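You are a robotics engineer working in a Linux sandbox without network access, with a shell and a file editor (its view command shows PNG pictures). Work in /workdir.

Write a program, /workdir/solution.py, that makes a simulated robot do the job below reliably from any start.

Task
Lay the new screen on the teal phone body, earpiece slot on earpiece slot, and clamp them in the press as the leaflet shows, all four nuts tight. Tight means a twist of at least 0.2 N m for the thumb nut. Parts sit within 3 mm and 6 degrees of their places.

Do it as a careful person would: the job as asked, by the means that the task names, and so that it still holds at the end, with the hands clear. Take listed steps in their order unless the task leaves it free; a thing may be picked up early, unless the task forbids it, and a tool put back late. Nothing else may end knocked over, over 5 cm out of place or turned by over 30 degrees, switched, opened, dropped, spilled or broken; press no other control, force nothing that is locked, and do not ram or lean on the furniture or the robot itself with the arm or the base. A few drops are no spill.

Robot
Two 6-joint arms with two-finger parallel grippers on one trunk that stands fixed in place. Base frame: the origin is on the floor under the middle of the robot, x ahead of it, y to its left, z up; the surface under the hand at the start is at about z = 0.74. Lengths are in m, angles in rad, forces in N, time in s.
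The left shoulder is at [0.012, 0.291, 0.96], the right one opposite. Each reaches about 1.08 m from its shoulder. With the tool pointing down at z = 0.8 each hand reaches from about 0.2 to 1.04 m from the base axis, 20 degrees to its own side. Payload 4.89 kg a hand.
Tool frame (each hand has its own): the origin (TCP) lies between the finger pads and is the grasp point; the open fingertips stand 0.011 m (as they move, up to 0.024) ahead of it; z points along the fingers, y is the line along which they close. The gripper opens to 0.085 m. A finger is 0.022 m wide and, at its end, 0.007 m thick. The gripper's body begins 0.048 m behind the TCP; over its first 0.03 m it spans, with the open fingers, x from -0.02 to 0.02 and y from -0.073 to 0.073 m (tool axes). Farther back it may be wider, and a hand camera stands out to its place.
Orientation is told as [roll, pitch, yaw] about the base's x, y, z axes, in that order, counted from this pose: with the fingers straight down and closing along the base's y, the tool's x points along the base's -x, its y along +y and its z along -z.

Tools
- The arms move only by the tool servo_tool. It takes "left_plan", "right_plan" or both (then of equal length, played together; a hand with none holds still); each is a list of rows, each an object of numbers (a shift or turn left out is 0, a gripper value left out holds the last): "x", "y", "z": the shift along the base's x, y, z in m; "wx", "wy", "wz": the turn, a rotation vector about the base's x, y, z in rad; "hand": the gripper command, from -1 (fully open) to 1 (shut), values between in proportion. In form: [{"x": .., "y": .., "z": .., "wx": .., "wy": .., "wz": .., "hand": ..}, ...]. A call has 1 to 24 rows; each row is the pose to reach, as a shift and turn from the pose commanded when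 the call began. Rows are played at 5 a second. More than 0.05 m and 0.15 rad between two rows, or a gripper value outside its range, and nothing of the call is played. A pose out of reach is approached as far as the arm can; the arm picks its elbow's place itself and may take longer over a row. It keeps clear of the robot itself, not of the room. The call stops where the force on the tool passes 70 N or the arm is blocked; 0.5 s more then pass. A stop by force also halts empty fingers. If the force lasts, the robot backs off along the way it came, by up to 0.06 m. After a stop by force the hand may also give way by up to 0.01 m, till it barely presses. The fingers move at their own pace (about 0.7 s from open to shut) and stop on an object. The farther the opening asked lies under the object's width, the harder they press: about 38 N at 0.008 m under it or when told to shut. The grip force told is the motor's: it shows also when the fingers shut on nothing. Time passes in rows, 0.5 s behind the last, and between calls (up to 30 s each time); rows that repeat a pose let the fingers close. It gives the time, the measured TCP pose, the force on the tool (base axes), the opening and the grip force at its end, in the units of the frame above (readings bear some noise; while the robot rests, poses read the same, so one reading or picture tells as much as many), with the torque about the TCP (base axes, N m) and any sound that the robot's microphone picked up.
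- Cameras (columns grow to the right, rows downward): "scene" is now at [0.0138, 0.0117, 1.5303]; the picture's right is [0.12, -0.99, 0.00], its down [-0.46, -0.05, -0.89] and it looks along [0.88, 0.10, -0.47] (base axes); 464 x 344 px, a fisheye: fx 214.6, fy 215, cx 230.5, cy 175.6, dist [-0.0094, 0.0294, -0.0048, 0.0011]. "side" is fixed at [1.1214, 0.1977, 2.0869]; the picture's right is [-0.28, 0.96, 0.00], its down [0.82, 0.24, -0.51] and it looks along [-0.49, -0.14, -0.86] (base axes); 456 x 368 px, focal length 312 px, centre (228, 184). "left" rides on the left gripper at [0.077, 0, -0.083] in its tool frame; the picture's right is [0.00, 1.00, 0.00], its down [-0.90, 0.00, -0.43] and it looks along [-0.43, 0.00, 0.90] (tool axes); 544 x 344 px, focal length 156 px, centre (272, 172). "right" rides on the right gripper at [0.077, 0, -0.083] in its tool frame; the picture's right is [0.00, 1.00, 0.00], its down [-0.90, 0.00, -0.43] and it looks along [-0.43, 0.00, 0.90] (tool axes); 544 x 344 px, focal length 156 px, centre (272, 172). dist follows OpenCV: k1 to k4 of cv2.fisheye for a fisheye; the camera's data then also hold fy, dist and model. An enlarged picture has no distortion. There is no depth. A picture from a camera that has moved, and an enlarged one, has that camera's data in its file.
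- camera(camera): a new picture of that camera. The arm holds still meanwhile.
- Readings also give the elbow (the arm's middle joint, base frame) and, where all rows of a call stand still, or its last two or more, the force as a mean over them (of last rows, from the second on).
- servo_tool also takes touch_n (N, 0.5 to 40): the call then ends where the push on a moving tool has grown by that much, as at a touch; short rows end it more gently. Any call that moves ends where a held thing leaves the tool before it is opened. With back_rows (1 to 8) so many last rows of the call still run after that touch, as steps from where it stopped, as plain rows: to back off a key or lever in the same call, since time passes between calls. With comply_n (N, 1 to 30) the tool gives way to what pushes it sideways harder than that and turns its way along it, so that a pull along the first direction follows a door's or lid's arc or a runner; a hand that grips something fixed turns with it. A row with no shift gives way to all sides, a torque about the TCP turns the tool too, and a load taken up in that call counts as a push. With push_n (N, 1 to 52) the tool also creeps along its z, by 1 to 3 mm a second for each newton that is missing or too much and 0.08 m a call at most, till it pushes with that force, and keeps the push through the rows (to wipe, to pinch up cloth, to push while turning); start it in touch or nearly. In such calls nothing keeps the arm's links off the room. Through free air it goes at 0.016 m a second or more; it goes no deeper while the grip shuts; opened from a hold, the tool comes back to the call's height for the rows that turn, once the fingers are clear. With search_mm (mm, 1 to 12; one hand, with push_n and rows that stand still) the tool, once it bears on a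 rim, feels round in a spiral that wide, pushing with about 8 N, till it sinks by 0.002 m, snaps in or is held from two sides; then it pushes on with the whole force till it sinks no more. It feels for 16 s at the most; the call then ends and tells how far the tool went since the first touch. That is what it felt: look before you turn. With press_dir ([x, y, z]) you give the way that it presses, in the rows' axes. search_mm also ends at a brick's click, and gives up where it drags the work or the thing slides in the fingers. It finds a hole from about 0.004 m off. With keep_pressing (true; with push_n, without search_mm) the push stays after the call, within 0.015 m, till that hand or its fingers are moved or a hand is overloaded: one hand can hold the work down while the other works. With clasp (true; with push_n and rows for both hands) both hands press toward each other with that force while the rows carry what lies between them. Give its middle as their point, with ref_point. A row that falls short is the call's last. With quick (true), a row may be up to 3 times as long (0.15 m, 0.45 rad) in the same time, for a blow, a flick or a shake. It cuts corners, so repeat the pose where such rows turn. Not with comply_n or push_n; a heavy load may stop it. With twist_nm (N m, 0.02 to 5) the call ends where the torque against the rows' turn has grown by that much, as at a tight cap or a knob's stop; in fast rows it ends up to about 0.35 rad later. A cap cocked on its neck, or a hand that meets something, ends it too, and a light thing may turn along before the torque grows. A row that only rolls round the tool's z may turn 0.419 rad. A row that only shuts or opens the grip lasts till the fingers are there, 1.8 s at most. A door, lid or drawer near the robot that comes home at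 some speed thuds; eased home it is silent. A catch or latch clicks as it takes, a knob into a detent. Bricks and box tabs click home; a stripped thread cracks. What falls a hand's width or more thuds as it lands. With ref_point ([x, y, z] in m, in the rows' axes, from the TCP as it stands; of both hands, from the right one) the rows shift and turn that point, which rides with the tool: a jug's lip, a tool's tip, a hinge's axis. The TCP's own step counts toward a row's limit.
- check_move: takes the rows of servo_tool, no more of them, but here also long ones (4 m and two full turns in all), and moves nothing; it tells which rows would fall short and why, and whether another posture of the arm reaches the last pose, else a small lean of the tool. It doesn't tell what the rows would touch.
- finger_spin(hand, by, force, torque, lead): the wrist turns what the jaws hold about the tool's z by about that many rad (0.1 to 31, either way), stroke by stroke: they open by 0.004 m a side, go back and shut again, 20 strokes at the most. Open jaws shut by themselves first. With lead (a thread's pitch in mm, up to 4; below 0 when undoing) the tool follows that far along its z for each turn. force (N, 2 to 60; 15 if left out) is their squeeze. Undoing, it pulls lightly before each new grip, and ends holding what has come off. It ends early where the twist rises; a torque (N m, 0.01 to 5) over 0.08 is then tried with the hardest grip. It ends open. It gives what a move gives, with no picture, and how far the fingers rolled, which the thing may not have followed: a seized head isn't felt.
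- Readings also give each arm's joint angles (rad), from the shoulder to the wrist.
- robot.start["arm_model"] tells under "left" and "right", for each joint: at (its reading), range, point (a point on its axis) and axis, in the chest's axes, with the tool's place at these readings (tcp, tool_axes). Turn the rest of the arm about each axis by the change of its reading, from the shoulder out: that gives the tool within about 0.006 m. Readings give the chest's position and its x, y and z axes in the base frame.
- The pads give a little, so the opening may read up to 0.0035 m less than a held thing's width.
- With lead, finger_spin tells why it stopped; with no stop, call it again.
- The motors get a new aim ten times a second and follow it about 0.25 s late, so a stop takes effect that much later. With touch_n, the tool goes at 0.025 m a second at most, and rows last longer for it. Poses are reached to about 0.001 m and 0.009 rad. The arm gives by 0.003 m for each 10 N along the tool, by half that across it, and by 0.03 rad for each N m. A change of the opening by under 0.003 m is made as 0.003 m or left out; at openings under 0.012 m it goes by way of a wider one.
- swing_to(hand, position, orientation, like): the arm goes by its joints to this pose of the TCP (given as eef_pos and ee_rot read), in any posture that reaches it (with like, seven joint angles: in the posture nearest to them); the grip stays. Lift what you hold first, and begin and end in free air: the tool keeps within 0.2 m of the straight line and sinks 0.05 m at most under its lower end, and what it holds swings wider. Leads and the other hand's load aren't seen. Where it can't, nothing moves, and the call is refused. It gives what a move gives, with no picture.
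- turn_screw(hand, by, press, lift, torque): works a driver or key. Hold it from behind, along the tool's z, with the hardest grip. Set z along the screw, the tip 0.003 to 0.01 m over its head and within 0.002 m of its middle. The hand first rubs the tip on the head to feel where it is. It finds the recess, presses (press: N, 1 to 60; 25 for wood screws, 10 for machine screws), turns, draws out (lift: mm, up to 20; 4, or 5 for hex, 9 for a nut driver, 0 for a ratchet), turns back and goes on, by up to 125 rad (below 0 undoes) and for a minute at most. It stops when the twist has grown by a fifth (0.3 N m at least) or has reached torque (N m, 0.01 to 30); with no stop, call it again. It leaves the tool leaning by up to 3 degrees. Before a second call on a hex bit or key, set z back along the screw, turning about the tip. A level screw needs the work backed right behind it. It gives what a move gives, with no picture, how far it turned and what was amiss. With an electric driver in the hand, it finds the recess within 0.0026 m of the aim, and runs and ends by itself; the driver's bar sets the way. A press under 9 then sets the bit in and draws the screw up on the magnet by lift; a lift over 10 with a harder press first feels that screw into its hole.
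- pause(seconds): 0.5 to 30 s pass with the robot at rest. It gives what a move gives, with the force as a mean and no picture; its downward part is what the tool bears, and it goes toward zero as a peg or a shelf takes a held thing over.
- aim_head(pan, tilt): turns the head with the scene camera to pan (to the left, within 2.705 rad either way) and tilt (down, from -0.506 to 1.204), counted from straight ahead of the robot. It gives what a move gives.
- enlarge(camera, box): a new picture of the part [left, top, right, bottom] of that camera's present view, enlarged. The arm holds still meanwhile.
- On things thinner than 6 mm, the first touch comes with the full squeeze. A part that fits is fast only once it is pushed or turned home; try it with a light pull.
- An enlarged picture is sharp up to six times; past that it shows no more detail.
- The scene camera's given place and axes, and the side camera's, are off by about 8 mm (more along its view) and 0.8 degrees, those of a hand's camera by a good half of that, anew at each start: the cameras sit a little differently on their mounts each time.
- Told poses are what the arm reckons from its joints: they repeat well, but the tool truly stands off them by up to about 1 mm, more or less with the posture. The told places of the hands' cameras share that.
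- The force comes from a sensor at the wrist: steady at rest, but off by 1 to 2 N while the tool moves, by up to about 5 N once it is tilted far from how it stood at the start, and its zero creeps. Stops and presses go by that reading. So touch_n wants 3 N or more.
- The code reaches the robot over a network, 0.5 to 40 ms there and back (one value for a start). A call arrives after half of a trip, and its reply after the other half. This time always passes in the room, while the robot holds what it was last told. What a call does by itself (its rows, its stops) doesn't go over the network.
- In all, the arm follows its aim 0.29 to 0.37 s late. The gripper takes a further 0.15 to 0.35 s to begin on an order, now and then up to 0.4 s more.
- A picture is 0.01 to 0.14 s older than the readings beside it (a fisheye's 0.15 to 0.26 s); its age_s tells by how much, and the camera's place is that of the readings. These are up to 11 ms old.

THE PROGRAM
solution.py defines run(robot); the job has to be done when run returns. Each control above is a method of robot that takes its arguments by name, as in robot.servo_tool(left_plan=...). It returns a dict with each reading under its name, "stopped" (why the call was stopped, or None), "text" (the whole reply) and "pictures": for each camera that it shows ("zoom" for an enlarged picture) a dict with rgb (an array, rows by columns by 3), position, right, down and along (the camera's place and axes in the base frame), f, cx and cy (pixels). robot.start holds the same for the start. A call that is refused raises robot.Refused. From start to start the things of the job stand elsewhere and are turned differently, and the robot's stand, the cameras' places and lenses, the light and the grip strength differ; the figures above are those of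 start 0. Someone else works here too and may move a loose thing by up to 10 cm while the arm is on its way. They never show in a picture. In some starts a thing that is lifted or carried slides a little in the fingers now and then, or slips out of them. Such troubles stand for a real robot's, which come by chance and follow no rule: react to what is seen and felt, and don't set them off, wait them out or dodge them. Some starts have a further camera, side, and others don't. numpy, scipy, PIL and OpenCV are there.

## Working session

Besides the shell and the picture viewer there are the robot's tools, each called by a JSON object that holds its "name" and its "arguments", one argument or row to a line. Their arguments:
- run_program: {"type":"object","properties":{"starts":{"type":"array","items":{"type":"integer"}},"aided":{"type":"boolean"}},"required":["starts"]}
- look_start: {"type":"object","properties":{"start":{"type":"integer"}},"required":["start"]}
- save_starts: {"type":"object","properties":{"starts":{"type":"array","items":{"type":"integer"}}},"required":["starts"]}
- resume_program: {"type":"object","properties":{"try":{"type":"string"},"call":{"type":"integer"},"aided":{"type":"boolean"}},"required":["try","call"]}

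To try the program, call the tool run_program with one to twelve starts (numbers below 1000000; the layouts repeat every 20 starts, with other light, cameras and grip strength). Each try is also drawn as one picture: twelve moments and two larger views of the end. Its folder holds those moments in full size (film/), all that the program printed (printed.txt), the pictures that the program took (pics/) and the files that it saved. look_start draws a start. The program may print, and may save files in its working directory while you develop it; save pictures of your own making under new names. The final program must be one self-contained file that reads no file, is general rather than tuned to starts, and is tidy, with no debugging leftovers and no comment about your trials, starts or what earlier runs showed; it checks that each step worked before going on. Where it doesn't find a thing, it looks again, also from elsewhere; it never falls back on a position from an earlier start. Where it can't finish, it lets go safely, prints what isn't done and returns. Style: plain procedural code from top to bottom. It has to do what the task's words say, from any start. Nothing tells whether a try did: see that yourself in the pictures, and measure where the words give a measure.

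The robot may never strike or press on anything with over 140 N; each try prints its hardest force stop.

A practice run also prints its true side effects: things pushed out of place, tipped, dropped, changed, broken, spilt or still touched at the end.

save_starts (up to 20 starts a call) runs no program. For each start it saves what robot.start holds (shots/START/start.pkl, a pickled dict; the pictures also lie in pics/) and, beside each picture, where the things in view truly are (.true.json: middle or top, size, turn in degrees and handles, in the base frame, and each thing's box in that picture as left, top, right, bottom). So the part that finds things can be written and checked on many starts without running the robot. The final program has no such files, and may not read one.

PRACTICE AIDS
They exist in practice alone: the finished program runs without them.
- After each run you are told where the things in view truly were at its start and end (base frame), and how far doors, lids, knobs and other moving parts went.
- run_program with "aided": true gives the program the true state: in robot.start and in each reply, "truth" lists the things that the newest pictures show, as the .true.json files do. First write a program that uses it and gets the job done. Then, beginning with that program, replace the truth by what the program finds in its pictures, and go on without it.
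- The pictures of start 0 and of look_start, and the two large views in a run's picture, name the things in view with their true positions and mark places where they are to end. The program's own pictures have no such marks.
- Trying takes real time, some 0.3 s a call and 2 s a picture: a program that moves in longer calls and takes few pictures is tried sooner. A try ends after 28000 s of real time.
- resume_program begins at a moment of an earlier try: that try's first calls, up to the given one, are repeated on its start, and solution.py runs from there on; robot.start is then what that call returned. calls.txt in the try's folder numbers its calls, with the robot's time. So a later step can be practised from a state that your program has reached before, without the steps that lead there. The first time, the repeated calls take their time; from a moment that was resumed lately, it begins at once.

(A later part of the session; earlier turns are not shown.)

```bash
cd /workdir; cat src/e_survey.py src/f_locate.py
```

```text
# ------------------------------------------------------- getting to know the bench

def viewpoint(x, y, height, yaw=0.0):
    """An upright pose as near over this place as the arm has room for."""
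    hand = flat_pose(x, y, bench["table"] + height, yaw)
    for _ in range(40):
        if free_room(hand) > 0.01:
            break
        hand[:2, 3] += 0.05 * ((0.55, -0.2) - hand[:2, 3])
    return hand


def find_wall(view):
    """The wall stands right beside the table's right edge."""
    points, tone, seen = plan_view(view, (0.72, -0.6), (0.2, 0.3), bench["table"], 0.003)
    wood = (likeness(tone, "wood") * seen).sum(axis=0) > 25
    if wood.any():
        bench["wall"] = points[0, wood.argmax(), 1] - 0.012


def find_leaflet(views):
    """Find the foot of the paper that stands behind the work."""
    paper = False
    for view in views:
        points, tone, seen = plan_view(view, bench["base"][:2, 3] + (0.21, 0.0), (0.15, 0.45),
                                       bench["table"], 0.004)
        paper = paper | (likeness(tone, "paper") * seen > 0.5)
    for thing in bench["loose"] + [{"kind": "base", "pose": bench["base"]}]:
        paper &= ~covers_point(thing["kind"], thing["pose"], points, 0.025)
    labels, _ = ndimage.label(ndimage.binary_opening(paper & (points[..., 1] > bench["wall"] + 0.02)))
    paper = (labels > 0) & (np.bincount(labels.ravel())[labels] > 100)
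    foot = np.where(paper, points[..., 0], 2.0).min(axis=0)
    bench["leaflet"] = points[0, :, 1], ndimage.minimum_filter1d(foot, 13) - 0.002


def find_base():
    """Look for the press base from high up. Returns the picture that shows it."""
    for x, y in ((0.58, -0.25), (0.66, -0.1), (0.5, -0.3), (0.72, -0.25)):
        travel(viewpoint(x, y, 0.34), WIDEST)
        view = look_wide()
        if not balance_white(view):
            continue
        find_wall(view)
        for _, place in detect(view, "base", (0.78, -0.22), (0.25, 0.3), bench["table"])[:3]:
            travel(viewpoint(*place[:2, 3] - (0.02, 0.0), 0.16))
            if locate_base(place, 0.04, height_slack=0.01):
                return view
    raise Trouble("the press base was not found")


def locate_base(guess, radius, height_slack=0.0):
    """Find the base near a guess, from where the hand is. Its studs keep their numbers."""
    view = look(guess[:3, 3], 0.09 + radius)
    for _, place in detect(view, "base", guess[:2, 3], (radius, radius), bench["table"])[:2]:
        place = place @ flat_pose(0, 0, 0, np.pi * (place[:2, 0] @ guess[:2, 0] < 0))
        place, quality = fit([view], "base", place, (0.01, 0.01, height_slack, height_slack, height_slack, 0.1), 0.006)
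        if quality > 0.6:
            bench["base"] = flat_pose(*place[:2, 3], bench["table"], yaw_of(place))
            return True
    return False


def feel_table():
    """Take the bench's height from a touch on the middle of the base."""
    top = SIZE["base"][2] + fingertip(0.02)
    hand = at_height(bench["base"], bench["table"] + top)
    hand = min(poses_like("base", hand), key=lambda h: crowding(h, 0.02, []))
    travel(at_height(hand, travel_height()), 0.02)
    gap = lower(raised(hand, 0.002), overshoot=0.008)
    touched = arm["reply"]["stopped"] and abs(gap) < 0.008
    if touched:
        bench["table"] = hand_now()[2, 3] - top
        bench["base"][2, 3] = bench["table"]
    rise(travel_height())
    return touched


def calibrate():
    """Work out how the camera sits on the hand from several pictures of the base."""
    views, edges = [], []
    for x, y, height, yaw in ((0, 0, 0.11, 0), (-0.03, 0.04, 0.15, 1.1), (0, 0, 0.11, 2.2),
                              (-0.04, -0.03, 0.2, 0), (0, 0, 0.11, -2.3), (0, 0.02, 0.12, -1.2)):
        travel(viewpoint(*bench["base"][:2, 3] + (x, y), height, yaw), WIDEST)
        view = look(bench["base"][:3, 3], 0.11)
        for _, place in detect(view, "base", bench["base"][:2, 3], (0.03, 0.03), bench["table"])[:1]:
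            place = place @ flat_pose(0, 0, 0, np.pi * (place[:2, 0] @ bench["base"][:2, 0] < 0))
            place, quality = fit([view], "base", place, (0.01, 0.01, 0.01, 0.02, 0.02, 0.1), 0.006)
            if quality > 0.6:
                views.append(view)
                edges.append(find_edges(view, "base", place, 0.0008))
    if len(views) < 5:
        return False

    def errors(values):
        place = bench["base"] @ flat_pose(values[6], values[7], 0, values[8])
        return [edge_errors(view, place, edge, values[:6]) for view, edge in zip(views, edges)]

    values = least_squares(lambda v: np.concatenate(errors(v)), np.zeros(9),
                           loss="soft_l1", f_scale=0.15, x_scale=0.001).x
    if max(np.median(np.abs(error)) for error in errors(values)) > 0.45:
        return False
    bench["mount"] = values[:6]
    bench["base"] = bench["base"] @ flat_pose(values[6], values[7], 0, values[8])
    return True


def face_label():
    """Count the base's directions so that its label is in front, as the leaflet's view is."""
    if bench["base"][0, 1] < 0:
        bench["base"] = bench["base"] @ flat_pose(0, 0, 0, np.pi)
    front = apply(bench["base"], (0, -0.07, 0))
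    travel(viewpoint(*front[:2], 0.1, yaw_of(bench["base"]) + np.pi / 2))
    view = look(front, 0.075)
    x, z = np.meshgrid(np.arange(-0.07, 0.07, 0.001), (0.006, 0.008, 0.01))
    face = apply(bench["base"], np.stack([x, 0 * x - SIZE["base"][1] / 2, z], axis=-1))
    red = sample(view, project(view, face))[..., 0]
    note("label", red[np.abs(x) < 0.03].mean(), red[np.abs(x) > 0.04].mean())
    if red[np.abs(x) < 0.03].mean() < 1.25 * red[np.abs(x) > 0.04].mean():
        bench["base"] = bench["base"] @ flat_pose(0, 0, 0, np.pi)


def covers_point(kind, place, point, margin):
    local = np.abs(apply(inverse(place), point))
    return np.all(local[..., :2] < np.array(SIZE[kind][:2]) / 2 + margin, axis=-1)


def on_press(place):
    return covers_point("base", bench["base"], place[:3, 3], 0.0)


def free_seats(kind):
    """The places of this kind of part that are still empty, in the base's frame."""
    seats = [flat_pose(*seat) for seat in SEATS[kind]]
    return [seat for seat in seats
            if not any(other == kind and apart(seat, taken) < 0.01 for other, taken in bench["placed"])]


def next_step():
    return next(kind for kind in SEATS if free_seats(kind))


def on_plate(view):
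    """Where something breaks the plate's smooth top, as a list of (score, pose)."""
    floor, eye = bench["table"] + STACK_TOP, true_camera(view)[:3, 3]
    points, tone, seen = plan_view(view, bench["base"][:2, 3], (0.07, 0.07), floor, 0.001)
    rough = seen & covers_point("plate", bench["base"], points, -0.005)
    rough &= ndimage.gaussian_gradient_magnitude(tone[..., 2], 1.0) > 0.03
    if rough.sum() < 130:
        return []
    spot = np.median(points[rough, :2], axis=0)
    aslant = eye[:2] - spot
    return [(0.8 - np.linalg.norm(aslant), flat_pose(*spot + aslant * 0.01 / (eye[2] - floor), floor))]


def candidates(view, kind):
    """What looks like a loose part of this kind, as (score, pose).

    A part on the press or on its side has been dropped, and so ranks lower.
    A sleeve on the plate hardly differs from it in colour.
    """
    found, middle = [], bench["base"][:2, 3]
    for tumbled in (False, True) if kind in BORE else (False,):
        floor = bench["table"] + (REST_HEIGHT if kind in LAYERS else 0.0)
        hits = detect(view, kind, middle - (0.05, 0.03), (0.28, 0.45), floor, tumbled)
        hits = [hit for hit in hits if not on_press(hit[1]) and hit[1][0, 3] < np.interp(hit[1][1, 3], *bench["leaflet"])]
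        for floor in bench["table"] + np.array([SIZE["base"][2], STACK_TOP]):
            hits += [(score - 0.25, place) for score, place in detect(view, kind, middle, (0.085, 0.085), floor, tumbled)]
        found += [(score - 0.3 * tumbled - 0.5 * apart(place, bench["base"]), place) for score, place in hits]
    if kind == next_step():
        seats = [bench["base"] @ seat for seat in free_seats(kind)]
        found += [(0.7, seat) for seat in seats if coloured(view, kind, seat) > 0.7]
        found += on_plate(view) if kind == "sleeve" else []
    eye = true_camera(view)[:3, 3]
    for other, seat in bench["placed"]:
        ray = middle_of(other, bench["base"] @ seat) - eye
        found = [(score, place) for score, place in found if other != kind or 0.011 < np.linalg.norm(
            np.cross(middle_of(kind, place) - eye, ray / np.linalg.norm(ray)))]
    return found


def doubts(kind, place):
    """How often something at this place has turned out not to be such a part."""
    return sum(other == kind and apart(spot, place) < 0.02 for other, spot in bench["mistaken"])


def survey(misses=0):
    """Look over the whole mat, from elsewhere after each miss, and list the parts still to be placed.

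    What else looks like a part before the work has begun is something else.
    """
    views, shift = [], 0.06 * (misses > 0) * np.array([np.cos(2.4 * misses), np.sin(2.4 * misses)])
    for offset in ((-0.14, -0.2), (0.02, -0.2), (0.02, 0.15), (-0.14, 0.15), (0.05, 0.0)):
        travel(viewpoint(*bench["base"][:2, 3] + offset + shift, 0.28), WIDEST)
        views.append(look(np.r_[hand_now()[:2, 3] + (0.04, 0.0), bench["table"]], 0.18))
    bench["loose"] = []
    for kind in LAYERS + ("bar", "nut", "sleeve"):
        count = len(free_seats(kind))
        found = [hit for view in views if count for hit in candidates(view, kind)]
        for _, place in sorted(found, key=lambda hit: 0.35 * doubts(kind, hit[1]) - hit[0]):
            if any(covers_point(thing["kind"], thing["pose"], place[:3, 3], 0.008) for thing in bench["loose"]):
                continue
            if count:
                bench["loose"].append({"kind": kind, "pose": place})
                count -= 1
            elif not bench["rests"] and not doubts(kind, place):
                bench["mistaken"].append((kind, place))
    return views


def get_ready():
    park = path(hand_now("left"), flat_pose(0.45, 0.42, 1.08))
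    play(park, side="left")
    for _ in range(4):
        wide = find_base()
        if feel_table() and calibrate():
            break
    else:
        raise Trouble("the hand camera could not be calibrated on the base")
    find_wall(wide)
    face_label()
    find_leaflet(survey())
    bench["rests"] = [thing["pose"] for thing in bench["loose"] if thing["kind"] in LAYERS]


# --------------------------------------------------------- finding one part

def level_slack(kind, along):
    return along, along, 0.0, 0.0, 0.0, 0.0 if kind in BORE else 0.1


def look_at(kind, place, margin):
    return look(middle_of(kind, place), SIZE[kind][0] / 2 + margin)


def placed_parts():
    return [(kind, bench["base"] @ seat) for kind, seat in bench["placed"]]


def follow_base(covers=()):
    """Measure the base again from where the hand is. False if it has been moved."""
    view = look(bench["base"][:3, 3], 0.1)
    place, quality = fit([view], "base", bench["base"], level_slack("base", 0.003), 0.003,
                         list(covers) + placed_parts())
    if quality > 0.6:
        bench["base"] = place
    return quality > 0.6


def refind_base():
    for height in (0.16, 0.25):
        travel(viewpoint(*bench["base"][:2, 3] - (0.03, 0.0), height))
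        if locate_base(bench["base"], 0.12):
            return
    raise Trouble("the press base is lost from sight")


def earpiece_first(views, place):
    """The screen's pose with its x toward the light earpiece slot."""
    x, y = np.meshgrid(SLOT + np.arange(-0.007, 0.0071, 0.001), np.linspace(-0.005, 0.005, 5))
    ends, contrasts = poses_like("pad", place), []
    for end in ends:
        strip = apply(end, np.stack([x, y, 0 * x + SIZE["screen"][2]], axis=-1))
        light = np.mean([sample(view, project(view, strip)) for view in views], axis=(0, 1, 3))
        contrasts.append(np.max(light[4:-4] - np.maximum(light[:-8], light[8:])))
    return ends[np.argmax(contrasts)]


def sightings(views, kind, guess, tumbled):
    """Level poses near a guess on which two pictures agree, nearest first."""
    eyes = [true_camera(view)[:3, 3] for view in views]
    top, foot = np.array([0, 0, face_height(kind, tumbled)]), footing(kind, guess)
    hits = [detect(view, kind, foot[:2, 3], (0.04, 0.04), foot[2, 3], tumbled)[:3] for view in views]
    found = []
    for (_, first), (_, second) in product(*hits):
        rays = np.column_stack([first[:3, 3] + top - eyes[0], eyes[1] - second[:3, 3] - top])
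        shares = np.linalg.lstsq(rays, eyes[1] - eyes[0], rcond=None)[0]
        point = eyes[0] + shares[0] * rays[:, 0] - top
        miss = np.linalg.norm(rays @ shares - eyes[1] + eyes[0])
        if miss < 0.008 and -0.02 < point[2] - bench["table"] < 0.08:
            found.append(flat_pose(*point, yaw_of(first)))
    return sorted(found, key=lambda place: apart(place, foot))


def fit_flat(views, kind, place):
    """Fit a flat part that may lie at any height and tilt."""
    slack, best = np.array([0.008, 0.008, 0.008, 0.3, 0.3, 0.1]), (place, 0.0)
    for tilt in product((0, -1, 1, -2, 2), (0, -1, 1), (0,)):
        if best[1] < 0.8:
            tried = fit(views, kind, place @ pose((0, 0, 0), tilt * slack[3:]), slack, 0.005)
            best = max(best, tried, key=lambda fitted: fitted[1])
    return fit(views, kind, earpiece_first(views, best[0]), slack, 0.002) if kind == "screen" else best


def fit_round(views, kind, place):
    """Fit a round part that may stand, lean, lie or be upside down. Any but upright has to fit clearly better."""
    middle = pose((0, 0, face_height(kind, True)))

    def fit_from(tilt, yaw):
        start = hand_pose((place @ middle)[:3, 3], np.radians((0, tilt, yaw))) @ inverse(middle)
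        slack = (0.008, 0.008, 0.008, 0.3, 0.3, 0.0) if tilt % 180 else (0.008, 0.008, 0.008, 0.0, 0.0, 0.0)
        fitted, quality = fit(views, kind, start, slack, 0.005)
        if tilt % 180 and quality > 0.3:
            fitted, quality = fit(views, kind, fitted, slack, 0.003)
        return fitted, quality - (0.0 if tilt == 0 else 0.05 if kind == "nut" else 0.12)

    best = fit_from(0, 0)
    if best[1] > FOUND and seat_under(kind, best[0], 0.009) is not None:
        return best
    for tilt, yaw in [(180, 0)] * (kind == "nut") + list(product((90, 42), range(0, 360, 30))):
        if tilt == 180 or best[1] < 0.75:
            best = max(best, fit_from(tilt, yaw), key=lambda fitted: fitted[1])
    if kind == "sleeve" and tilt_of(best[0]) > np.pi / 2:
        return best[0] @ pose((0, 0, SIZE[kind][2]), (np.pi, 0, 0)), best[1]
    return best


def fit_loose(views, kind, place):
    """Fit a part however it lies. A wrong colour spoils the quality, as does a place inside something else."""
    place, quality = (fit_round if kind in BORE else fit_flat)(views, kind, place)
    solid = [block(*part) for part in placed_parts() + [("base", bench["base"])]]
    if sunk(footing(kind, place)[None, :3, 3], solid) > 0.004:
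        return place, 0.0
    colour = np.mean([coloured(view, kind, place) for view in views])
    return place, quality * np.interp(colour, (0.45, 0.7), (0.0, 1.0))


def laid_level(views, kind, place):
    """The pose of a part that lies level, at the height of the table or a rest if it is on one."""
    if tilt_of(place) > (0.05 if SIZE[kind][1] > 0.03 else 0.12) or abs(place[2, 0]) * SIZE[kind][0] > 0.004:
        return place
    place = level(place)
    for height in (0.0, BOARD_HEIGHT, REST_HEIGHT):
        if abs(bench["table"] + height - place[2, 3]) < 0.0025 and not on_press(place):
            place = at_height(place, bench["table"] + height)
    return fit(views, kind, place, level_slack(kind, 0.003), 0.002)[0]


def recognise(views, kind, guess):
    """The best fit of a part near a guess, or in its seat close by: (pose, quality)."""
    best = fit_loose(views, kind, guess)
    if best[1] < 0.85:
        places = sightings(views, kind, guess, False)
        if kind in BORE:
            places += sightings(views, kind, guess, True)
        if kind in LAYERS and on_press(guess):
            places += [bench["base"] @ seat for seat in free_seats(kind)]
        if kind == "sleeve" and best[1] < FOUND and covers_point("plate", bench["base"], guess[:3, 3], 0.005):
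            places += [pose(shift) @ guess for shift in product((-0.006, 0.0, 0.006), (-0.006, 0.0, 0.006), (0.0,))]
        for place in places:
            tried = fit_loose(views, kind, place)
            if tried[1] > best[1] + 0.03:
                best = tried
    return best


def locate(thing, misses):
    """Look at a thing from two sides, other ones after each miss, and see exactly how it lies.

    Returns False if it isn't there.
    """
    kind, guess, views = thing["kind"], thing["pose"], []
    aside = 0.04 * np.array([np.sin(1.2 * misses), np.cos(1.2 * misses)])
    hand = viewpoint(*guess[:2, 3] + (0.02, 0.0) - aside, 0.14)
    for hand in (hand, viewpoint(*hand[:2, 3] + 2 * aside, 0.14)):
        travel(hand, WIDEST)
        views.append(look_at(kind, guess, 0.04))
    if on_press(guess) and not follow_base([(kind, guess)]):
        refind_base()
    place, quality = recognise(views, kind, guess)
    if kind == "bar" and (quality < FOUND or abs(place[2, 1]) > 0.8):
        kind = "bar on edge"
        place, quality = recognise(views, kind, guess)
    found = quality > FOUND
    if found:
        thing.update(kind=kind, pose=laid_level(views, kind, place))
    note("locate", kind, found, quality, np.degrees(angles_of(place)).round(), (place[:3, 3] * 1000).round(1), truth_near(kind, place))
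    return found


def seat_under(kind, place, highest):
    """The free seat that a part at this place is in, no higher above it than this, or None.

    The screen's edges are dark on dark there, so its height alone tells that it lies flat.
    """
    for seat in free_seats(kind):
        for wanted in poses_like(kind, bench["base"] @ seat):
            off = inverse(wanted) @ place
            centred = np.linalg.norm(off[:2, 3]) < (0.006 if kind in BORE else 0.0028)
            flat = kind == "screen" or tilt_of(off) < (0.3 if kind in BORE else 0.05)
            if centred and flat and (kind in BORE or abs(yaw_of(off)) < 0.07) and -0.004 < off[2, 3] < highest:
                return seat
    return None
```

```bash
cd /workdir; cat src/g_handle.py src/z_debug.py; cat build.sh; cat runs/033_start213/log.txt | cut -c1-200 | head -60
```

```text
# ---------------------------------------------------------- moving one part

def free_rests(thing):
    """Poses for a thing on the wooden rests that are empty by now."""
    kind = thing["kind"]
    others = [other["pose"][:3, 3] for other in bench["loose"] if other is not thing]
    return [goal for rest in bench["rests"] if not any(covers_point("bed", rest, other, 0.012) for other in others)
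            for goal in poses_like(kind if kind in BORE else "pad", rest)
            if crowding(goal @ grips(kind)[0][1], 0.03, []) < np.inf]


def choose_grip(thing):
    """A grip on a thing and where to bring it: (grip, goal), or None if the hand has no room.

    A thing that lies askew, or that only a leaning hand can reach, first goes to an empty rest.
    """
    kind = thing["kind"]
    if is_tumbled(kind, thing["pose"]):
        return plan_righting(thing, free_rests(thing))
    goals = poses_like(kind, bench["base"] @ free_seats(kind)[0])
    plan = plan_grip(thing, [] if has_fallen(thing) else goals, True) or plan_grip(thing, free_rests(thing), False)
    return plan or (plan_grip(thing, goals, False) if kind in LAYERS and tilt_of(thing["pose"]) < 0.01 else None)


def pushes(thing):
    """The free ways to push a thing along, shortest first, as (hand behind it, opening, end pose)."""
    own, blocks = block(thing["kind"], thing["pose"]), blocks_around(thing, thing["pose"])
    place, length, width, rounding, top = own
    rim = apply(place, (circle(0, width, 0, 16) if rounding else rectangle(0, 2 * length, 2 * width, 0, 0.001))[:, :3])
    heights = [0.002] + [z for z in (0.010, 0.016) if thing["kind"] in BORE and z < top - place[2, 3] - 0.003]
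    for distance, way in product((0.02, 0.04, 0.06, 0.09), range(0, 360, 30 if thing["kind"] in BORE else 90)):
        frame = place @ flat_pose(0, 0, 0, np.radians(way))
        depth, face, _ = apply(inverse(frame), rim).max(axis=0)
        shift = pose(distance * frame[:3, 0])
        swept = np.vstack([rim + share * shift[:3, 3] for share in np.linspace(0.2, 1, 9)])
        if hand_room(swept, blocks) < min(0.003, hand_room(rim, blocks) - 0.001):
            continue
        best, lowest = None, np.inf
        for z, lean, turn in product(heights, LEANS, (0, 180, 90, 270)):
            opening = 0.0 if turn % 180 else min(0.9 * face, 0.04)
            behind = depth + 0.015 + min(top - place[2, 3], 0.023) * abs(np.tan(lean))
            hand = frame @ fingers_at(-behind, z, lean, np.radians(turn), opening)
            cost = 300 * z + 2 * abs(lean) + (opening == 0)
            cost += crowding(shift @ hand, opening, blocks) if cost < lowest else 0.0
            cost += crowding(hand, opening, blocks + [own]) if cost < lowest else 0.0
            if cost < lowest:
                best, lowest = (hand, opening, shift @ (thing["pose"] if thing["kind"] in BORE else place)), cost
        if best is not None and not failures(best[0]):
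            yield best


def plan_push(thing, further):
    """A push after which, with so many further ones, the fingers fit round a thing; or None."""
    place = thing["pose"]
    for hand, opening, end in pushes(thing):
        thing["pose"] = end
        plan = plan_push(thing, further - 1) if further else choose_grip(thing)
        thing["pose"] = place
        if plan is not None:
            return hand, opening, end
    return None


def push(thing):
    """Push a thing to where the fingers fit round it. False if there is no such push."""
    plan = plan_push(thing, 0) or plan_push(thing, 1) or plan_push(thing, 2)
    if plan is None:
        return False
    hand, opening, end = plan
    note("push", np.degrees(angles_of(hand)).round(), end[:2, 3] - thing["pose"][:2, 3])
    bench["failed"].append(hand)
    if travel(at_height(hand, travel_height()), opening) and lower(hand, overshoot=0.0) < 0.003:
        way = end[:3, 3] - thing["pose"][:3, 3]
        gap = 0.004 * way / np.linalg.norm(way)
        play(path(hand_now(), pose(way + gap) @ hand_now(), 0.005), touch_n=6)
        thing["pose"] = pose((hand_now()[:3, 3] - hand[:3, 3] - gap) * (1, 1, 0)) @ thing["pose"]
        move(pose(-2.5 * gap) @ hand_now())
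    rise(travel_height())
    return True


def holding(kind):
    widths = SIZE[kind][1:] if kind in BORE else SIZE[kind][1:2]
    return any(-0.006 < opening_now() - width < 0.003 for width in widths) and arm["reply"]["right_grasp_force"] > 4


def slide_slack(kind):
    return 0.005, 0.0005, 0.005, 0.0, 0.15, 0.0 if kind in BORE else 0.01


def pick(thing, grip, exactly):
    """Grip a thing and lift it. Returns how it is held, or None.

    That is its pose in the hand and, if it has to be known exactly, the pose that the
    camera alone gives for it.
    """
    kind, place = thing["kind"], thing["pose"]
    hand = place @ grip
    if not travel(at_height(backed(hand, 0.02), max(travel_height(), hand[2, 3] + 0.04)), opening_for(kind, grip)):
        return None
    gap = lower(hand, overshoot=0.002 * has_fallen(thing))
    if gap > max(0.002, 0.001 - GRIP_HEIGHT[kind]):
        note("blocked", gap)
        return None
    if not arm["reply"]["stopped"]:
        settle(hand, 0.0009)
    set_opening(width_in(kind, grip) - 0.008)
    if not holding(kind):
        note("missed", kind)
        return None
    arm["taken at"] = hand_now()
    held = {"pose": inverse(hand_now()) @ place}
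    if exactly:
        place = flat_pose(*place[:3, 3], yaw_of(hand if kind in BORE else place))
        views = [look_at(kind, place, 0.012)]
        place, quality = fit(views, kind, place, level_slack(kind, 0.003), 0.003)
        if quality < 0.45:
            return None
        seen, _ = fit(views, kind, place, slide_slack(kind), 0.002)
        held = {"pose": inverse(hand_now()) @ place, "seen": inverse(hand_now()) @ seen}
    rise(max(travel_height() + 0.005, hand[2, 3] + 0.05))
    note("lifted", kind)
    return held


def follow_slide(kind, held):
    """Look at the held part, and update how it is held if it has slid in the fingers."""
    before = hand_now() @ held["seen"]
    view = look_at(kind, before, 0.014)
    now, quality = fit([view], kind, before, slide_slack(kind), 0.003)
    for x, z in ((0, -0.006), (-0.004, 0), (0.004, 0), (-0.008, 0), (0.008, 0)):
        if quality < 0.9:
            other, better = fit([view], kind, before @ pose((x, 0, z)), slide_slack(kind), 0.003)
            if better > quality + 0.07:
                now, quality = other, better
    points = outline(kind, before, true_camera(view)[:3, 3])[0]
    shift = np.linalg.norm(project(view, apply(now, points)) - project(view, apply(before, points)), axis=1)
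    shift = shift.mean() / view["f"] * np.linalg.norm(true_camera(view)[:3, 3] - now[:3, 3])
    note("slide", kind, quality, shift * 1000, (inverse(before) @ now)[:3, 3] * 1000, np.degrees(angles_of(inverse(before) @ now)[1]))
    if quality > 0.5 and shift > 0.0006:
        seen = inverse(hand_now()) @ now
        held.update(pose=seen @ inverse(held["seen"]) @ held["pose"], seen=seen)


def let_go(opening):
    """Open the fingers so far and take the hand up."""
    if opening_now() < opening - 0.003:
        set_opening(opening)
    arm["taken at"] = None
    rise(travel_height() + 0.005)


def carry(thing, held, goal):
    """Bring the held thing over a goal. If it is lost on the way, note where."""
    kind = thing["kind"]
    hover = at_height(goal, bench["table"] + STUD_TOP + 0.022) @ inverse(held["pose"])
    if holding(kind):
        travel(hover)
    if not holding(kind):
        thing["pose"] = at_height(footing(kind, hand_now() @ held["pose"]), bench["table"] + BOARD_HEIGHT)
    return holding(kind) and apart(hand_now(), hover) < 0.01


def set_aside(thing, held, goal):
    """Set the held thing down at a goal or, if the way is blocked, where it was taken from."""
    for place in (goal, thing["pose"]):
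        if holding(thing["kind"]) and carry(thing, held, place):
            lower(place @ inverse(held["pose"]))
            thing["pose"] = place
            return


def tip_over(thing):
    """Take a bar that stands on its edge to an empty rest, and tip it over there with one finger."""
    plan = plan_grip(thing, [rest @ pose((0, -0.009, 0)) for rest in free_rests(thing)], False)
    held = plan and pick(thing, plan[0], False)
    if held:
        set_aside(thing, held, plan[1])
    if holding(thing["kind"]):
        set_opening(0.06)
        play(path(hand_now(), pose(0.038 * thing["pose"][:3, 1]) @ hand_now(), 0.005), touch_n=6)
        thing["pose"] = thing["pose"] @ pose((0, 0.013, 0))
    let_go(opening_for(thing["kind"]))
    thing["kind"] = "bar"


def sink(kind, hand):
    """Lower the held part into the press, to this pose of the hand. True if it got there.

    The pins' cones guide a layer in. A part with a bore feels round for its stud;
    fingers that have followed a sleeve down come back above the layers before they open.
    """
    if kind in LAYERS and kind != "screen":
        gap = lower(hand, overshoot=0.0, force=20, comply_n=1.5)
    else:
        gap = lower(hand, overshoot=0.003 if kind in ("bar", "nut") else 0.0)
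    note("put", kind, gap)
    enough = 0.0012 if kind == "nut" else 0.002
    if gap > enough - 0.0005 and kind not in LAYERS and holding(kind):
        call("servo_tool", right_plan=[{"z": 0.0}] * 3, push_n=6, search_mm=3)
        gap = hand_now()[2, 3] - hand[2, 3]
        note("search", gap, arm["reply"]["stopped"])
        if kind == "sleeve":
            rise(hand[2, 3])
    return gap < enough


def put(thing, held, seat):
    """Bring the held thing down into its seat on the base, a nut onto the tip of its stud.

    Returns whether it is there and still held. If it won't go in, it is put back.
    """
    kind = thing["kind"]
    for _ in range(5):
        if not carry(thing, held, bench["base"] @ seat):
            break
        follow_slide(kind, held)
        if not follow_base([(kind, hand_now() @ held["pose"])]):
            refind_base()
            continue
        goal = bench["base"] @ seat
        settle(at_height(goal, bench["table"] + STUD_TOP + 0.005) @ inverse(held["pose"]), 0.0005)
        if kind in LAYERS:
            goal = raised(goal, -GRIP_HEIGHT[kind])
        if kind == "nut":
            goal = at_height(goal, bench["table"] + STUD_TOP - 0.002)
        hand = goal @ inverse(held["pose"])
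        if kind == "sleeve":
            hand = at_height(hand, bench["table"] + STACK_TOP + fingertip(0.016) + 0.0015)
        arrived = sink(kind, hand)
        if holding(kind) and kind not in BORE:
            follow_slide(kind, held)
            off = inverse(goal) @ hand_now() @ held["pose"]
            note("off", off[:3, 3] * 1000, np.degrees(angles_of(off)))
            arrived &= np.linalg.norm(off[:2, 3]) < 0.005 and off[2, 3] < 0.003 and tilt_of(off) < 0.05
        if arrived or not holding(kind):
            thing["pose"] = bench["base"] @ seat
            return holding(kind)
    set_aside(thing, held, thing["pose"])
    return False


# ------------------------------------------------------------------ the nuts

def around_nut(x, y, yaw):
    """The hand round a nut on its stud, with the fingertips just over the bar."""
    return flat_pose(x, y, bench["table"] + SEATS["nut"][0][2] + 0.0035 + fingertip(0.025), yaw)


def turn_hand(by):
    move(hand_now() @ flat_pose(0, 0, 0, -by))


def tighten():
    """Give the nut between the fingers a last turn. Returns the greatest twist felt.

    The fingers first slip lightly round the knurl to where it is narrowest. A hard
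    grip just past that place holds best, and can't cam the nut backward.
    """
    x, y = hand_now()[:2, 3]
    move(around_nut(x, y, arm_heading(hand_now()) + 0.6))
    zero = call("pause", seconds=1.0)["right_ft_torque"][2]
    set_opening(SIZE["nut"][1] - 0.005)
    widths = []
    for _ in range(10):
        turn_hand(0.08)
        widths.append((opening_now(), yaw_of(hand_now())))
    set_opening(opening_for("nut"))
    narrowest = min(widths)[0]
    yaw = [yaw for width, yaw in widths if width < narrowest + 0.0001][-1]
    move(around_nut(x, y, yaw - 0.04))
    set_opening(0.0)
    twists = [0.0]
    while holding("nut") and len(twists) < 16 and max(twists) < TWIST_WANTED and opening_now() < narrowest + 0.0015:
        turn_hand(0.05)
        twists.append(arm["reply"]["right_ft_torque"][2] - zero)
    note("tighten", [round(w * 1000, 1) for w, _ in widths], np.round(twists, 2))
    set_opening(opening_for("nut"))
    return max(twists)


def screw_down():
    """Run the nut between the fingers down its stud. True once it is felt to be tight."""
    for strokes in (1,) + (3,) * 9:
        stopped = call("finger_spin", hand="right", by=2.6 * strokes, torque=0.08, lead=PITCH_MM)["stopped"]
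        note("spin", hand_now()[:3, 3], arm["reply"]["text"].split("head pan")[-1].replace("\n", " "))
        if opening_now() < SIZE["nut"][1] - 0.006:
            break
        move(around_nut(*hand_now()[:2, 3], yaw_of(hand_now())))
        if stopped and tighten() > TWIST_NEEDED:
            return True
    return False


def regrip_nut(thing):
    """Put the open fingers round a nut that is on its stud."""
    hand = around_nut(*thing["pose"][:2, 3], 0.0)
    return travel(at_height(hand, travel_height() + 0.005), opening_for("nut")) and lower(hand, 0.0) < 0.002


# ----------------------------------------------------------------- the job

def next_loose(kind):
    """The part of this kind to take next, or None if none is known."""
    things = [thing for thing in bench["loose"] if thing["kind"] == kind]
    return min(things, default=None, key=lambda thing: (
        not on_press(thing["pose"]), len(things) > 1 and choose_grip(thing) is None, apart(thing["pose"], bench["base"])))


def bring(thing):
    """Take a thing to its seat, or to where it can be taken better. False if the hand has no room."""
    plan = choose_grip(thing)
    if plan is None:
        return push(thing)
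    kind, (grip, goal) = thing["kind"], plan
    note("plan", kind, np.degrees(angles_of(thing["pose"] @ grip)).round(), goal[:3, 3], np.degrees(angles_of(goal @ grip)).round(), round(np.degrees(tilt_of(goal))))
    held = pick(thing, grip, on_press(goal))
    if held is None or not holding(kind):
        bench["failed"].append(thing["pose"] @ grip)
    elif not on_press(goal):
        set_aside(thing, held, goal)
    else:
        goal = goal @ flat_pose(0, 0, 0, yaw_of(grip) if kind in BORE else 0.0)
        if put(thing, held, inverse(bench["base"]) @ goal) and kind == "nut":
            thing["tight"] = screw_down()
    let_go(opening_for(kind, grip))
    return True


def assemble(kind):
    """Do one step of the leaflet. A part counts as placed once it is seen in its seat."""
    misses = 0
    for _ in range(14 + 6 * len(SEATS[kind])):
        thing = next_loose(kind)
        if thing is None or not locate(thing, misses):
            if thing is not None and not thing.get("handled"):
                bench["mistaken"].append((kind, thing["pose"]))
            survey(misses)
            misses += 1
            continue
        thing["handled"] = True
        if thing["kind"] == "bar on edge":
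            tip_over(thing)
            continue
        seat = seat_under(kind, thing["pose"], 0.004 if kind == "sleeve" else 0.0025)
        if seat is not None and (kind != "nut" or thing.get("tight")):
            bench["loose"] = [other for other in bench["loose"] if other is not thing]
            bench["placed"].append((kind, seat))
            note("PLACED", kind)
            if not free_seats(kind):
                return
        elif kind == "nut" and seat_under(kind, thing["pose"], 0.009) is not None:
            thing["tight"] = regrip_nut(thing) and screw_down()
            let_go(opening_for(kind))
        elif not bring(thing):
            note("NO ROOM", kind)
            misses += 1
            continue
        misses = 0
    raise Trouble(f"the {kind} is not in its place")


def check_plate():
    """Look whether the plate is still in its seat, and put it right if it is not."""
    bench["placed"] = [(kind, seat) for kind, seat in bench["placed"] if kind != "plate"]
    bench["loose"].append({"kind": "plate", "pose": bench["base"] @ free_seats("plate")[0], "handled": True})
    assemble("plate")


def put_back():
    """Set down whatever is still held where it was taken from."""
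    if arm["taken at"] is not None:
        travel(at_height(arm["taken at"], travel_height() + 0.005))
        lower(arm["taken at"])
        set_opening(min(opening_now() + 0.01, WIDEST))


def run(robot):
    arm.update({"robot": robot, "reply": robot.start, "taken at": None})
    arm["camera"] = inverse(hand_now()) @ told_camera(robot.start["pictures"]["right"])
    bench.update(table=0.74, mount=np.zeros(6), white=np.zeros(3), wall=-0.62, leaflet=([0.0], [2.0]),
                 loose=[], placed=[], rests=[], mistaken=[], failed=[])
    try:
        get_ready()
        for kind in LAYERS + ("sleeve",):
            assemble(kind)
        check_plate()
        assemble("bar")
        assemble("nut")
        print("Done: the screen is clamped and all four nuts are tight.")
    except (Trouble, robot.Refused) as trouble:
        missing = ", ".join(kind for kind in SEATS if free_seats(kind))
        print(f"Not done: {trouble}. Still to be fitted: {missing}.")
        put_back()
    rise(bench["table"] + 0.2)


# ------------------------------------------------------------------- debug
import pickle as _pk
_NAME={'press base':'base','silicone bed':'bed','bare phone body':'body','new screen':'screen','soft pad':'pad','pressure plate':'plate','clamp bar':'bar','stop sleeve':'sleeve','thumb nut':'nut'}
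_all=open('all.txt','w'); _log=open('log.txt','w'); _n=[0]; _fits=[]; _views=[]
np.set_printoptions(precision=4,suppress=True,linewidth=170)
def note(*a):
    r=arm["reply"]
    print(f"[{_n[0]} t{r['t']:.0f}]",*[round(float(x),4) if isinstance(x,(float,np.floating)) else x for x in a],
          f"| w {r['right_grip_width']} g {r['right_grasp_force']}",file=_log,flush=True)
_call=call
def call(tool,**k):
    r=_call(tool,**k); _n[0]+=1
    if tool not in('camera','enlarge'):
        print(_n[0],tool,{a:(len(b) if 'plan' in a else b) for a,b in k.items()},r['right_eef_pos'],r['right_ee_rot'],r['right_ft_force'],r['right_grip_width'],r['right_grasp_force'],r['stopped'],file=_all,flush=True)
        if r.get('stopped') and 'as much as was asked' not in str(r['stopped']): note('STOP',tool,str(r['stopped'])[:200],r['right_eef_pos'])
        for l in r['text'].split('\n'):
            if 'sound' in l or 'heard' in l: note('SOUND',l)
    return r
_mv=make_view
def make_view(picture,hand,opening):
    if opening==0.0: return _mv(picture,hand,opening)
    v=_mv(picture,hand,opening); v['n']=_n[0]; v['truth']=arm['reply'].get('truth')
    d={k:x for k,x in v.items() if k!='rgb'}; d['png']=cv2.imencode('.png',picture['rgb'])[1]; _views.append(d)
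    return v
def truth_near(kind,p):
    T=[t for t in _views[-1]['truth'] or [] if _NAME.get(t['name'])==kind.replace('lying ','')]
    if not T: return ''
    t=min(T,key=lambda t:np.linalg.norm(t['centre'][:2]-p[:2,3]))
    return f"vs truth {((apply(p,(0,0,SIZE[kind][2]/2))-t['centre'])*1000).round(1)} tilt {t['tilt']}"
_fit=fit
def fit(views,kind,place,slack,reach=0.004,covers=()):
    p,q=_fit(views,kind,place,slack,reach,covers)
    _fits.append(dict(n=views[-1]['n'],ns=[v['n'] for v in views],kind=kind,guess=place,slack=slack,reach=reach,covers=covers,pose=p,q=q,mount=bench['mount'],white=bench['white']))
    d=inverse(place)@p
    note('fit',kind,f"q {q:.2f} d {(d[:3,3]*1000).round(2)} {np.degrees(angles_of(d)).round(1)}",truth_near(kind,p))
    return p,q
def _wrap(name,show):
    f=globals()[name]
    def g(*a,**k):
        r=f(*a,**k); note(name,*show(a,r)); return r
    globals()[name]=g
_wrap('calibrate',lambda a,r:(r,bench['mount']))
_wrap('feel_table',lambda a,r:(r,bench['table']))
_wrap('find_wall',lambda a,r:(bench['wall'],))
_wrap('survey',lambda a,r:(' '.join(f"{t['kind'][:3]}{t['pose'][0,3]*1000:.0f},{t['pose'][1,3]*1000:.0f}" for t in bench['loose']),))
_wrap('follow_base',lambda a,r:(r,))
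import os as _os
#OPTIONS
_run=run
def run(robot):
    try: _run(robot)
    finally: _pk.dump(dict(views=_views,fits=_fits,bench=bench),open('dbg.pkl','wb'))
#!/bin/bash
cd /workdir
if [ "$1" = final ]; then cat src/[a-y]_*.py | grep -v '^ *note(' > solution.py
else cat src/[a-z]_*.py > solution.py
  if [ -n "$1" ]; then python3 - "$@" <<'P'
import sys
s=open('solution.py').read()
open('solution.py','w').write(s.replace('#OPTIONS\n','\n'.join(sys.argv[2:])+'\n'+open(sys.argv[1]).read()))
P
  fi
fi
python3 -m py_compile solution.py && wc -l solution.py
[3 t5] find_wall -0.636 | w 0.0851 g 0.0
[5 t7] fit base q 0.92 d [  3.48  -4.66 -15.89] [-0.4 -0.3 -0.3]  | w 0.0851 g 0.1
[8 t17] feel_table True 0.7404 | w 0.0203 g 0.2
[10 t21] fit base q 0.99 d [ -1.18  -6.09 -15.98] [-0.2 -0.1 -5.4]  | w 0.0851 g 0.1
[12 t24] fit base q 0.45 d [-1.41  0.76 -1.06] [ 0.2  0.2 -0.5]  | w 0.0848 g 0.1
[14 t27] fit base q 0.42 d [-0.4  -0.04 -0.35] [-0.1  0.1 -0.5]  | w 0.0848 g 0.0
[17 t32] fit base q 1.00 d [  2.4   -6.41 -16.47] [-0.1 -0.  -0.5]  | w 0.0848 g 0.0
[20 t38] fit base q 0.43 d [ 0.57 -1.32 -1.33] [-0.1 -0.1 -0.5]  | w 0.0848 g 0.1
[22 t41] fit base q 0.90 d [-12.02   2.36 -16.25] [-0.1  0.4 -5.5]  | w 0.0851 g 0.0
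[22 t41] calibrate False [0. 0. 0. 0. 0. 0.] | w 0.0851 g 0.0
[24 t44] find_wall -0.636 | w 0.0848 g 0.0
[26 t47] fit base q 0.90 d [  3.67  -4.96 -16.22] [-0.3 -0.2 -0.4]  | w 0.0848 g 0.0
[29 t57] feel_table True 0.7404 | w 0.0195 g 0.1
[31 t61] fit base q 0.98 d [ -4.57  -8.22 -16.3 ] [-0.1 -0.1 -5.5]  | w 0.0848 g 0.1
[33 t64] fit base q 0.98 d [  5.3   -6.71 -16.04] [ 0.1  0.2 -0.5]  | w 0.0848 g 0.0
[35 t67] fit base q 0.43 d [ 1.88 -3.06 -0.17] [-0.1  0.  -0.6]  | w 0.0848 g 0.0
[38 t72] fit base q 0.99 d [  2.13  -6.61 -16.32] [-0.1 -0.  -0.6]  | w 0.0848 g 0.0
[41 t78] fit base q 0.42 d [ 0.6  -1.13 -1.2 ] [-0.2 -0.1 -0.5]  | w 0.0848 g 0.0
[43 t81] fit base q 0.91 d [-12.27   2.82 -16.27] [ 0.   0.3 -5.5]  | w 0.0848 g 0.1
[43 t81] calibrate False [0. 0. 0. 0. 0. 0.] | w 0.0848 g 0.1
[45 t84] find_wall -0.636 | w 0.0848 g 0.0
[47 t87] fit base q 0.95 d [  3.46  -4.81 -16.33] [-0.3 -0.1 -0.5]  | w 0.0848 g 0.2
[50 t97] feel_table True 0.7403 | w 0.02 g 0.1
[52 t101] fit base q 0.98 d [ -1.    -6.18 -15.96] [-0.1 -0.2 -5.5]  | w 0.0848 g 0.0
[54 t104] fit base q 0.99 d [  5.52  -6.58 -16.02] [ 0.   0.1 -0.5]  | w 0.0848 g 0.0
[56 t107] fit base q 0.42 d [-0.42  0.04 -0.31] [ 0.   0.  -0.5]  | w 0.0848 g 0.0
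[59 t112] fit base q 0.97 d [  2.43  -6.57 -16.13] [-0.1 -0.  -0.5]  | w 0.0848 g 0.1
[62 t118] fit base q 0.43 d [-1.52 -1.45  0.08] [-0.1 -0.1 -0.5]  | w 0.0848 g 0.1
[64 t121] fit base q 0.92 d [-11.99   2.75 -16.19] [-0.   0.4 -5.5]  | w 0.0848 g 0.1
[64 t121] calibrate False [0. 0. 0. 0. 0. 0.] | w 0.0848 g 0.1
[66 t124] find_wall -0.636 | w 0.0848 g 0.0
[68 t127] fit base q 0.93 d [ -2.73  -7.22 -16.16] [-0.3 -0.2 -0.4]  | w 0.0848 g 0.0
[71 t137] feel_table True 0.7403 | w 0.02 g 0.2
[73 t141] fit base q 0.98 d [ -4.17  -5.8  -16.07] [-0.1 -0.2 -5.5]  | w 0.0851 g 0.0
[75 t144] fit base q 0.46 d [-1.43  0.83 -1.11] [ 0.1  0.1 -0.5]  | w 0.0851 g 0.0
[77 t147] fit base q 0.42 d [-0.19  0.1  -0.1 ] [ 0.1 -0.  -0.5]  | w 0.0851 g 0.0
[80 t152] fit base q 0.99 d [  2.39  -6.32 -16.32] [-0.1  0.  -0.5]  | w 0.0851 g 0.0
[83 t158] fit base q 0.41 d [ 0.72 -0.99 -1.22] [-0.1 -0.1 -0.5]  | w 0.0851 g 0.0
[85 t161] fit base q 0.90 d [-12.05   2.4  -15.92] [ 0.   0.4 -5.5]  | w 0.0851 g 0.0
[85 t161] calibrate False [0. 0. 0. 0. 0. 0.] | w 0.0851 g 0.0
```

```bash
cd /workdir; cat dev/show.py; cd dev; python3 show.py 033_start213 5 10 12 14 17 20; ls ../runs/033_start213; cat ../runs/033_start213/printed.txt
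```

```text
from common import *
def load(run):
    d=pickle.load(open(glob.glob(f'/workdir/runs/{run}*/dbg.pkl')[0],'rb'))
    V={}
    for v in d['views']:
        v['raw']=cv2.imdecode(v['png'],1); v['rgb']=cv2.GaussianBlur(v['raw'].astype(np.float32),(0,0),0.7); V[v['n']]=v
    bench.update(d['bench'])
    return V,d['fits']
if __name__=='__main__':
    V,F=load(sys.argv[1]); ims=[]
    for n in map(int,sys.argv[2:]):
        n=min(V,key=lambda k:abs(k-n)); v=V[n]; im=v['raw'].copy()
        for f in F:
            if f['n']==n:
                draw(v,f['kind'],f['pose'],im)
                if f['kind']=='base':
                    for st in STUDS:
                        u=project(v,apply(f['pose'],[*st,STUD_TOP])); cv2.circle(im,(int(u[0]*8),int(u[1]*8)),8,(255,0,0),-1,cv2.LINE_AA,3)
        cv2.putText(im,str(n),(3,16),0,0.6,(255,255,0),2); ims.append(im)
    grid(ims,3 if len(ims)!=4 else 2)
all.txt
calls.txt
dbg.pkl
film
film.png
log.txt
pics
printed.txt
solution.py
Not done: the hand camera could not be calibrated on the base. Still to be fitted: bed, body, screen, pad, plate, sleeve, bar, nut.
```

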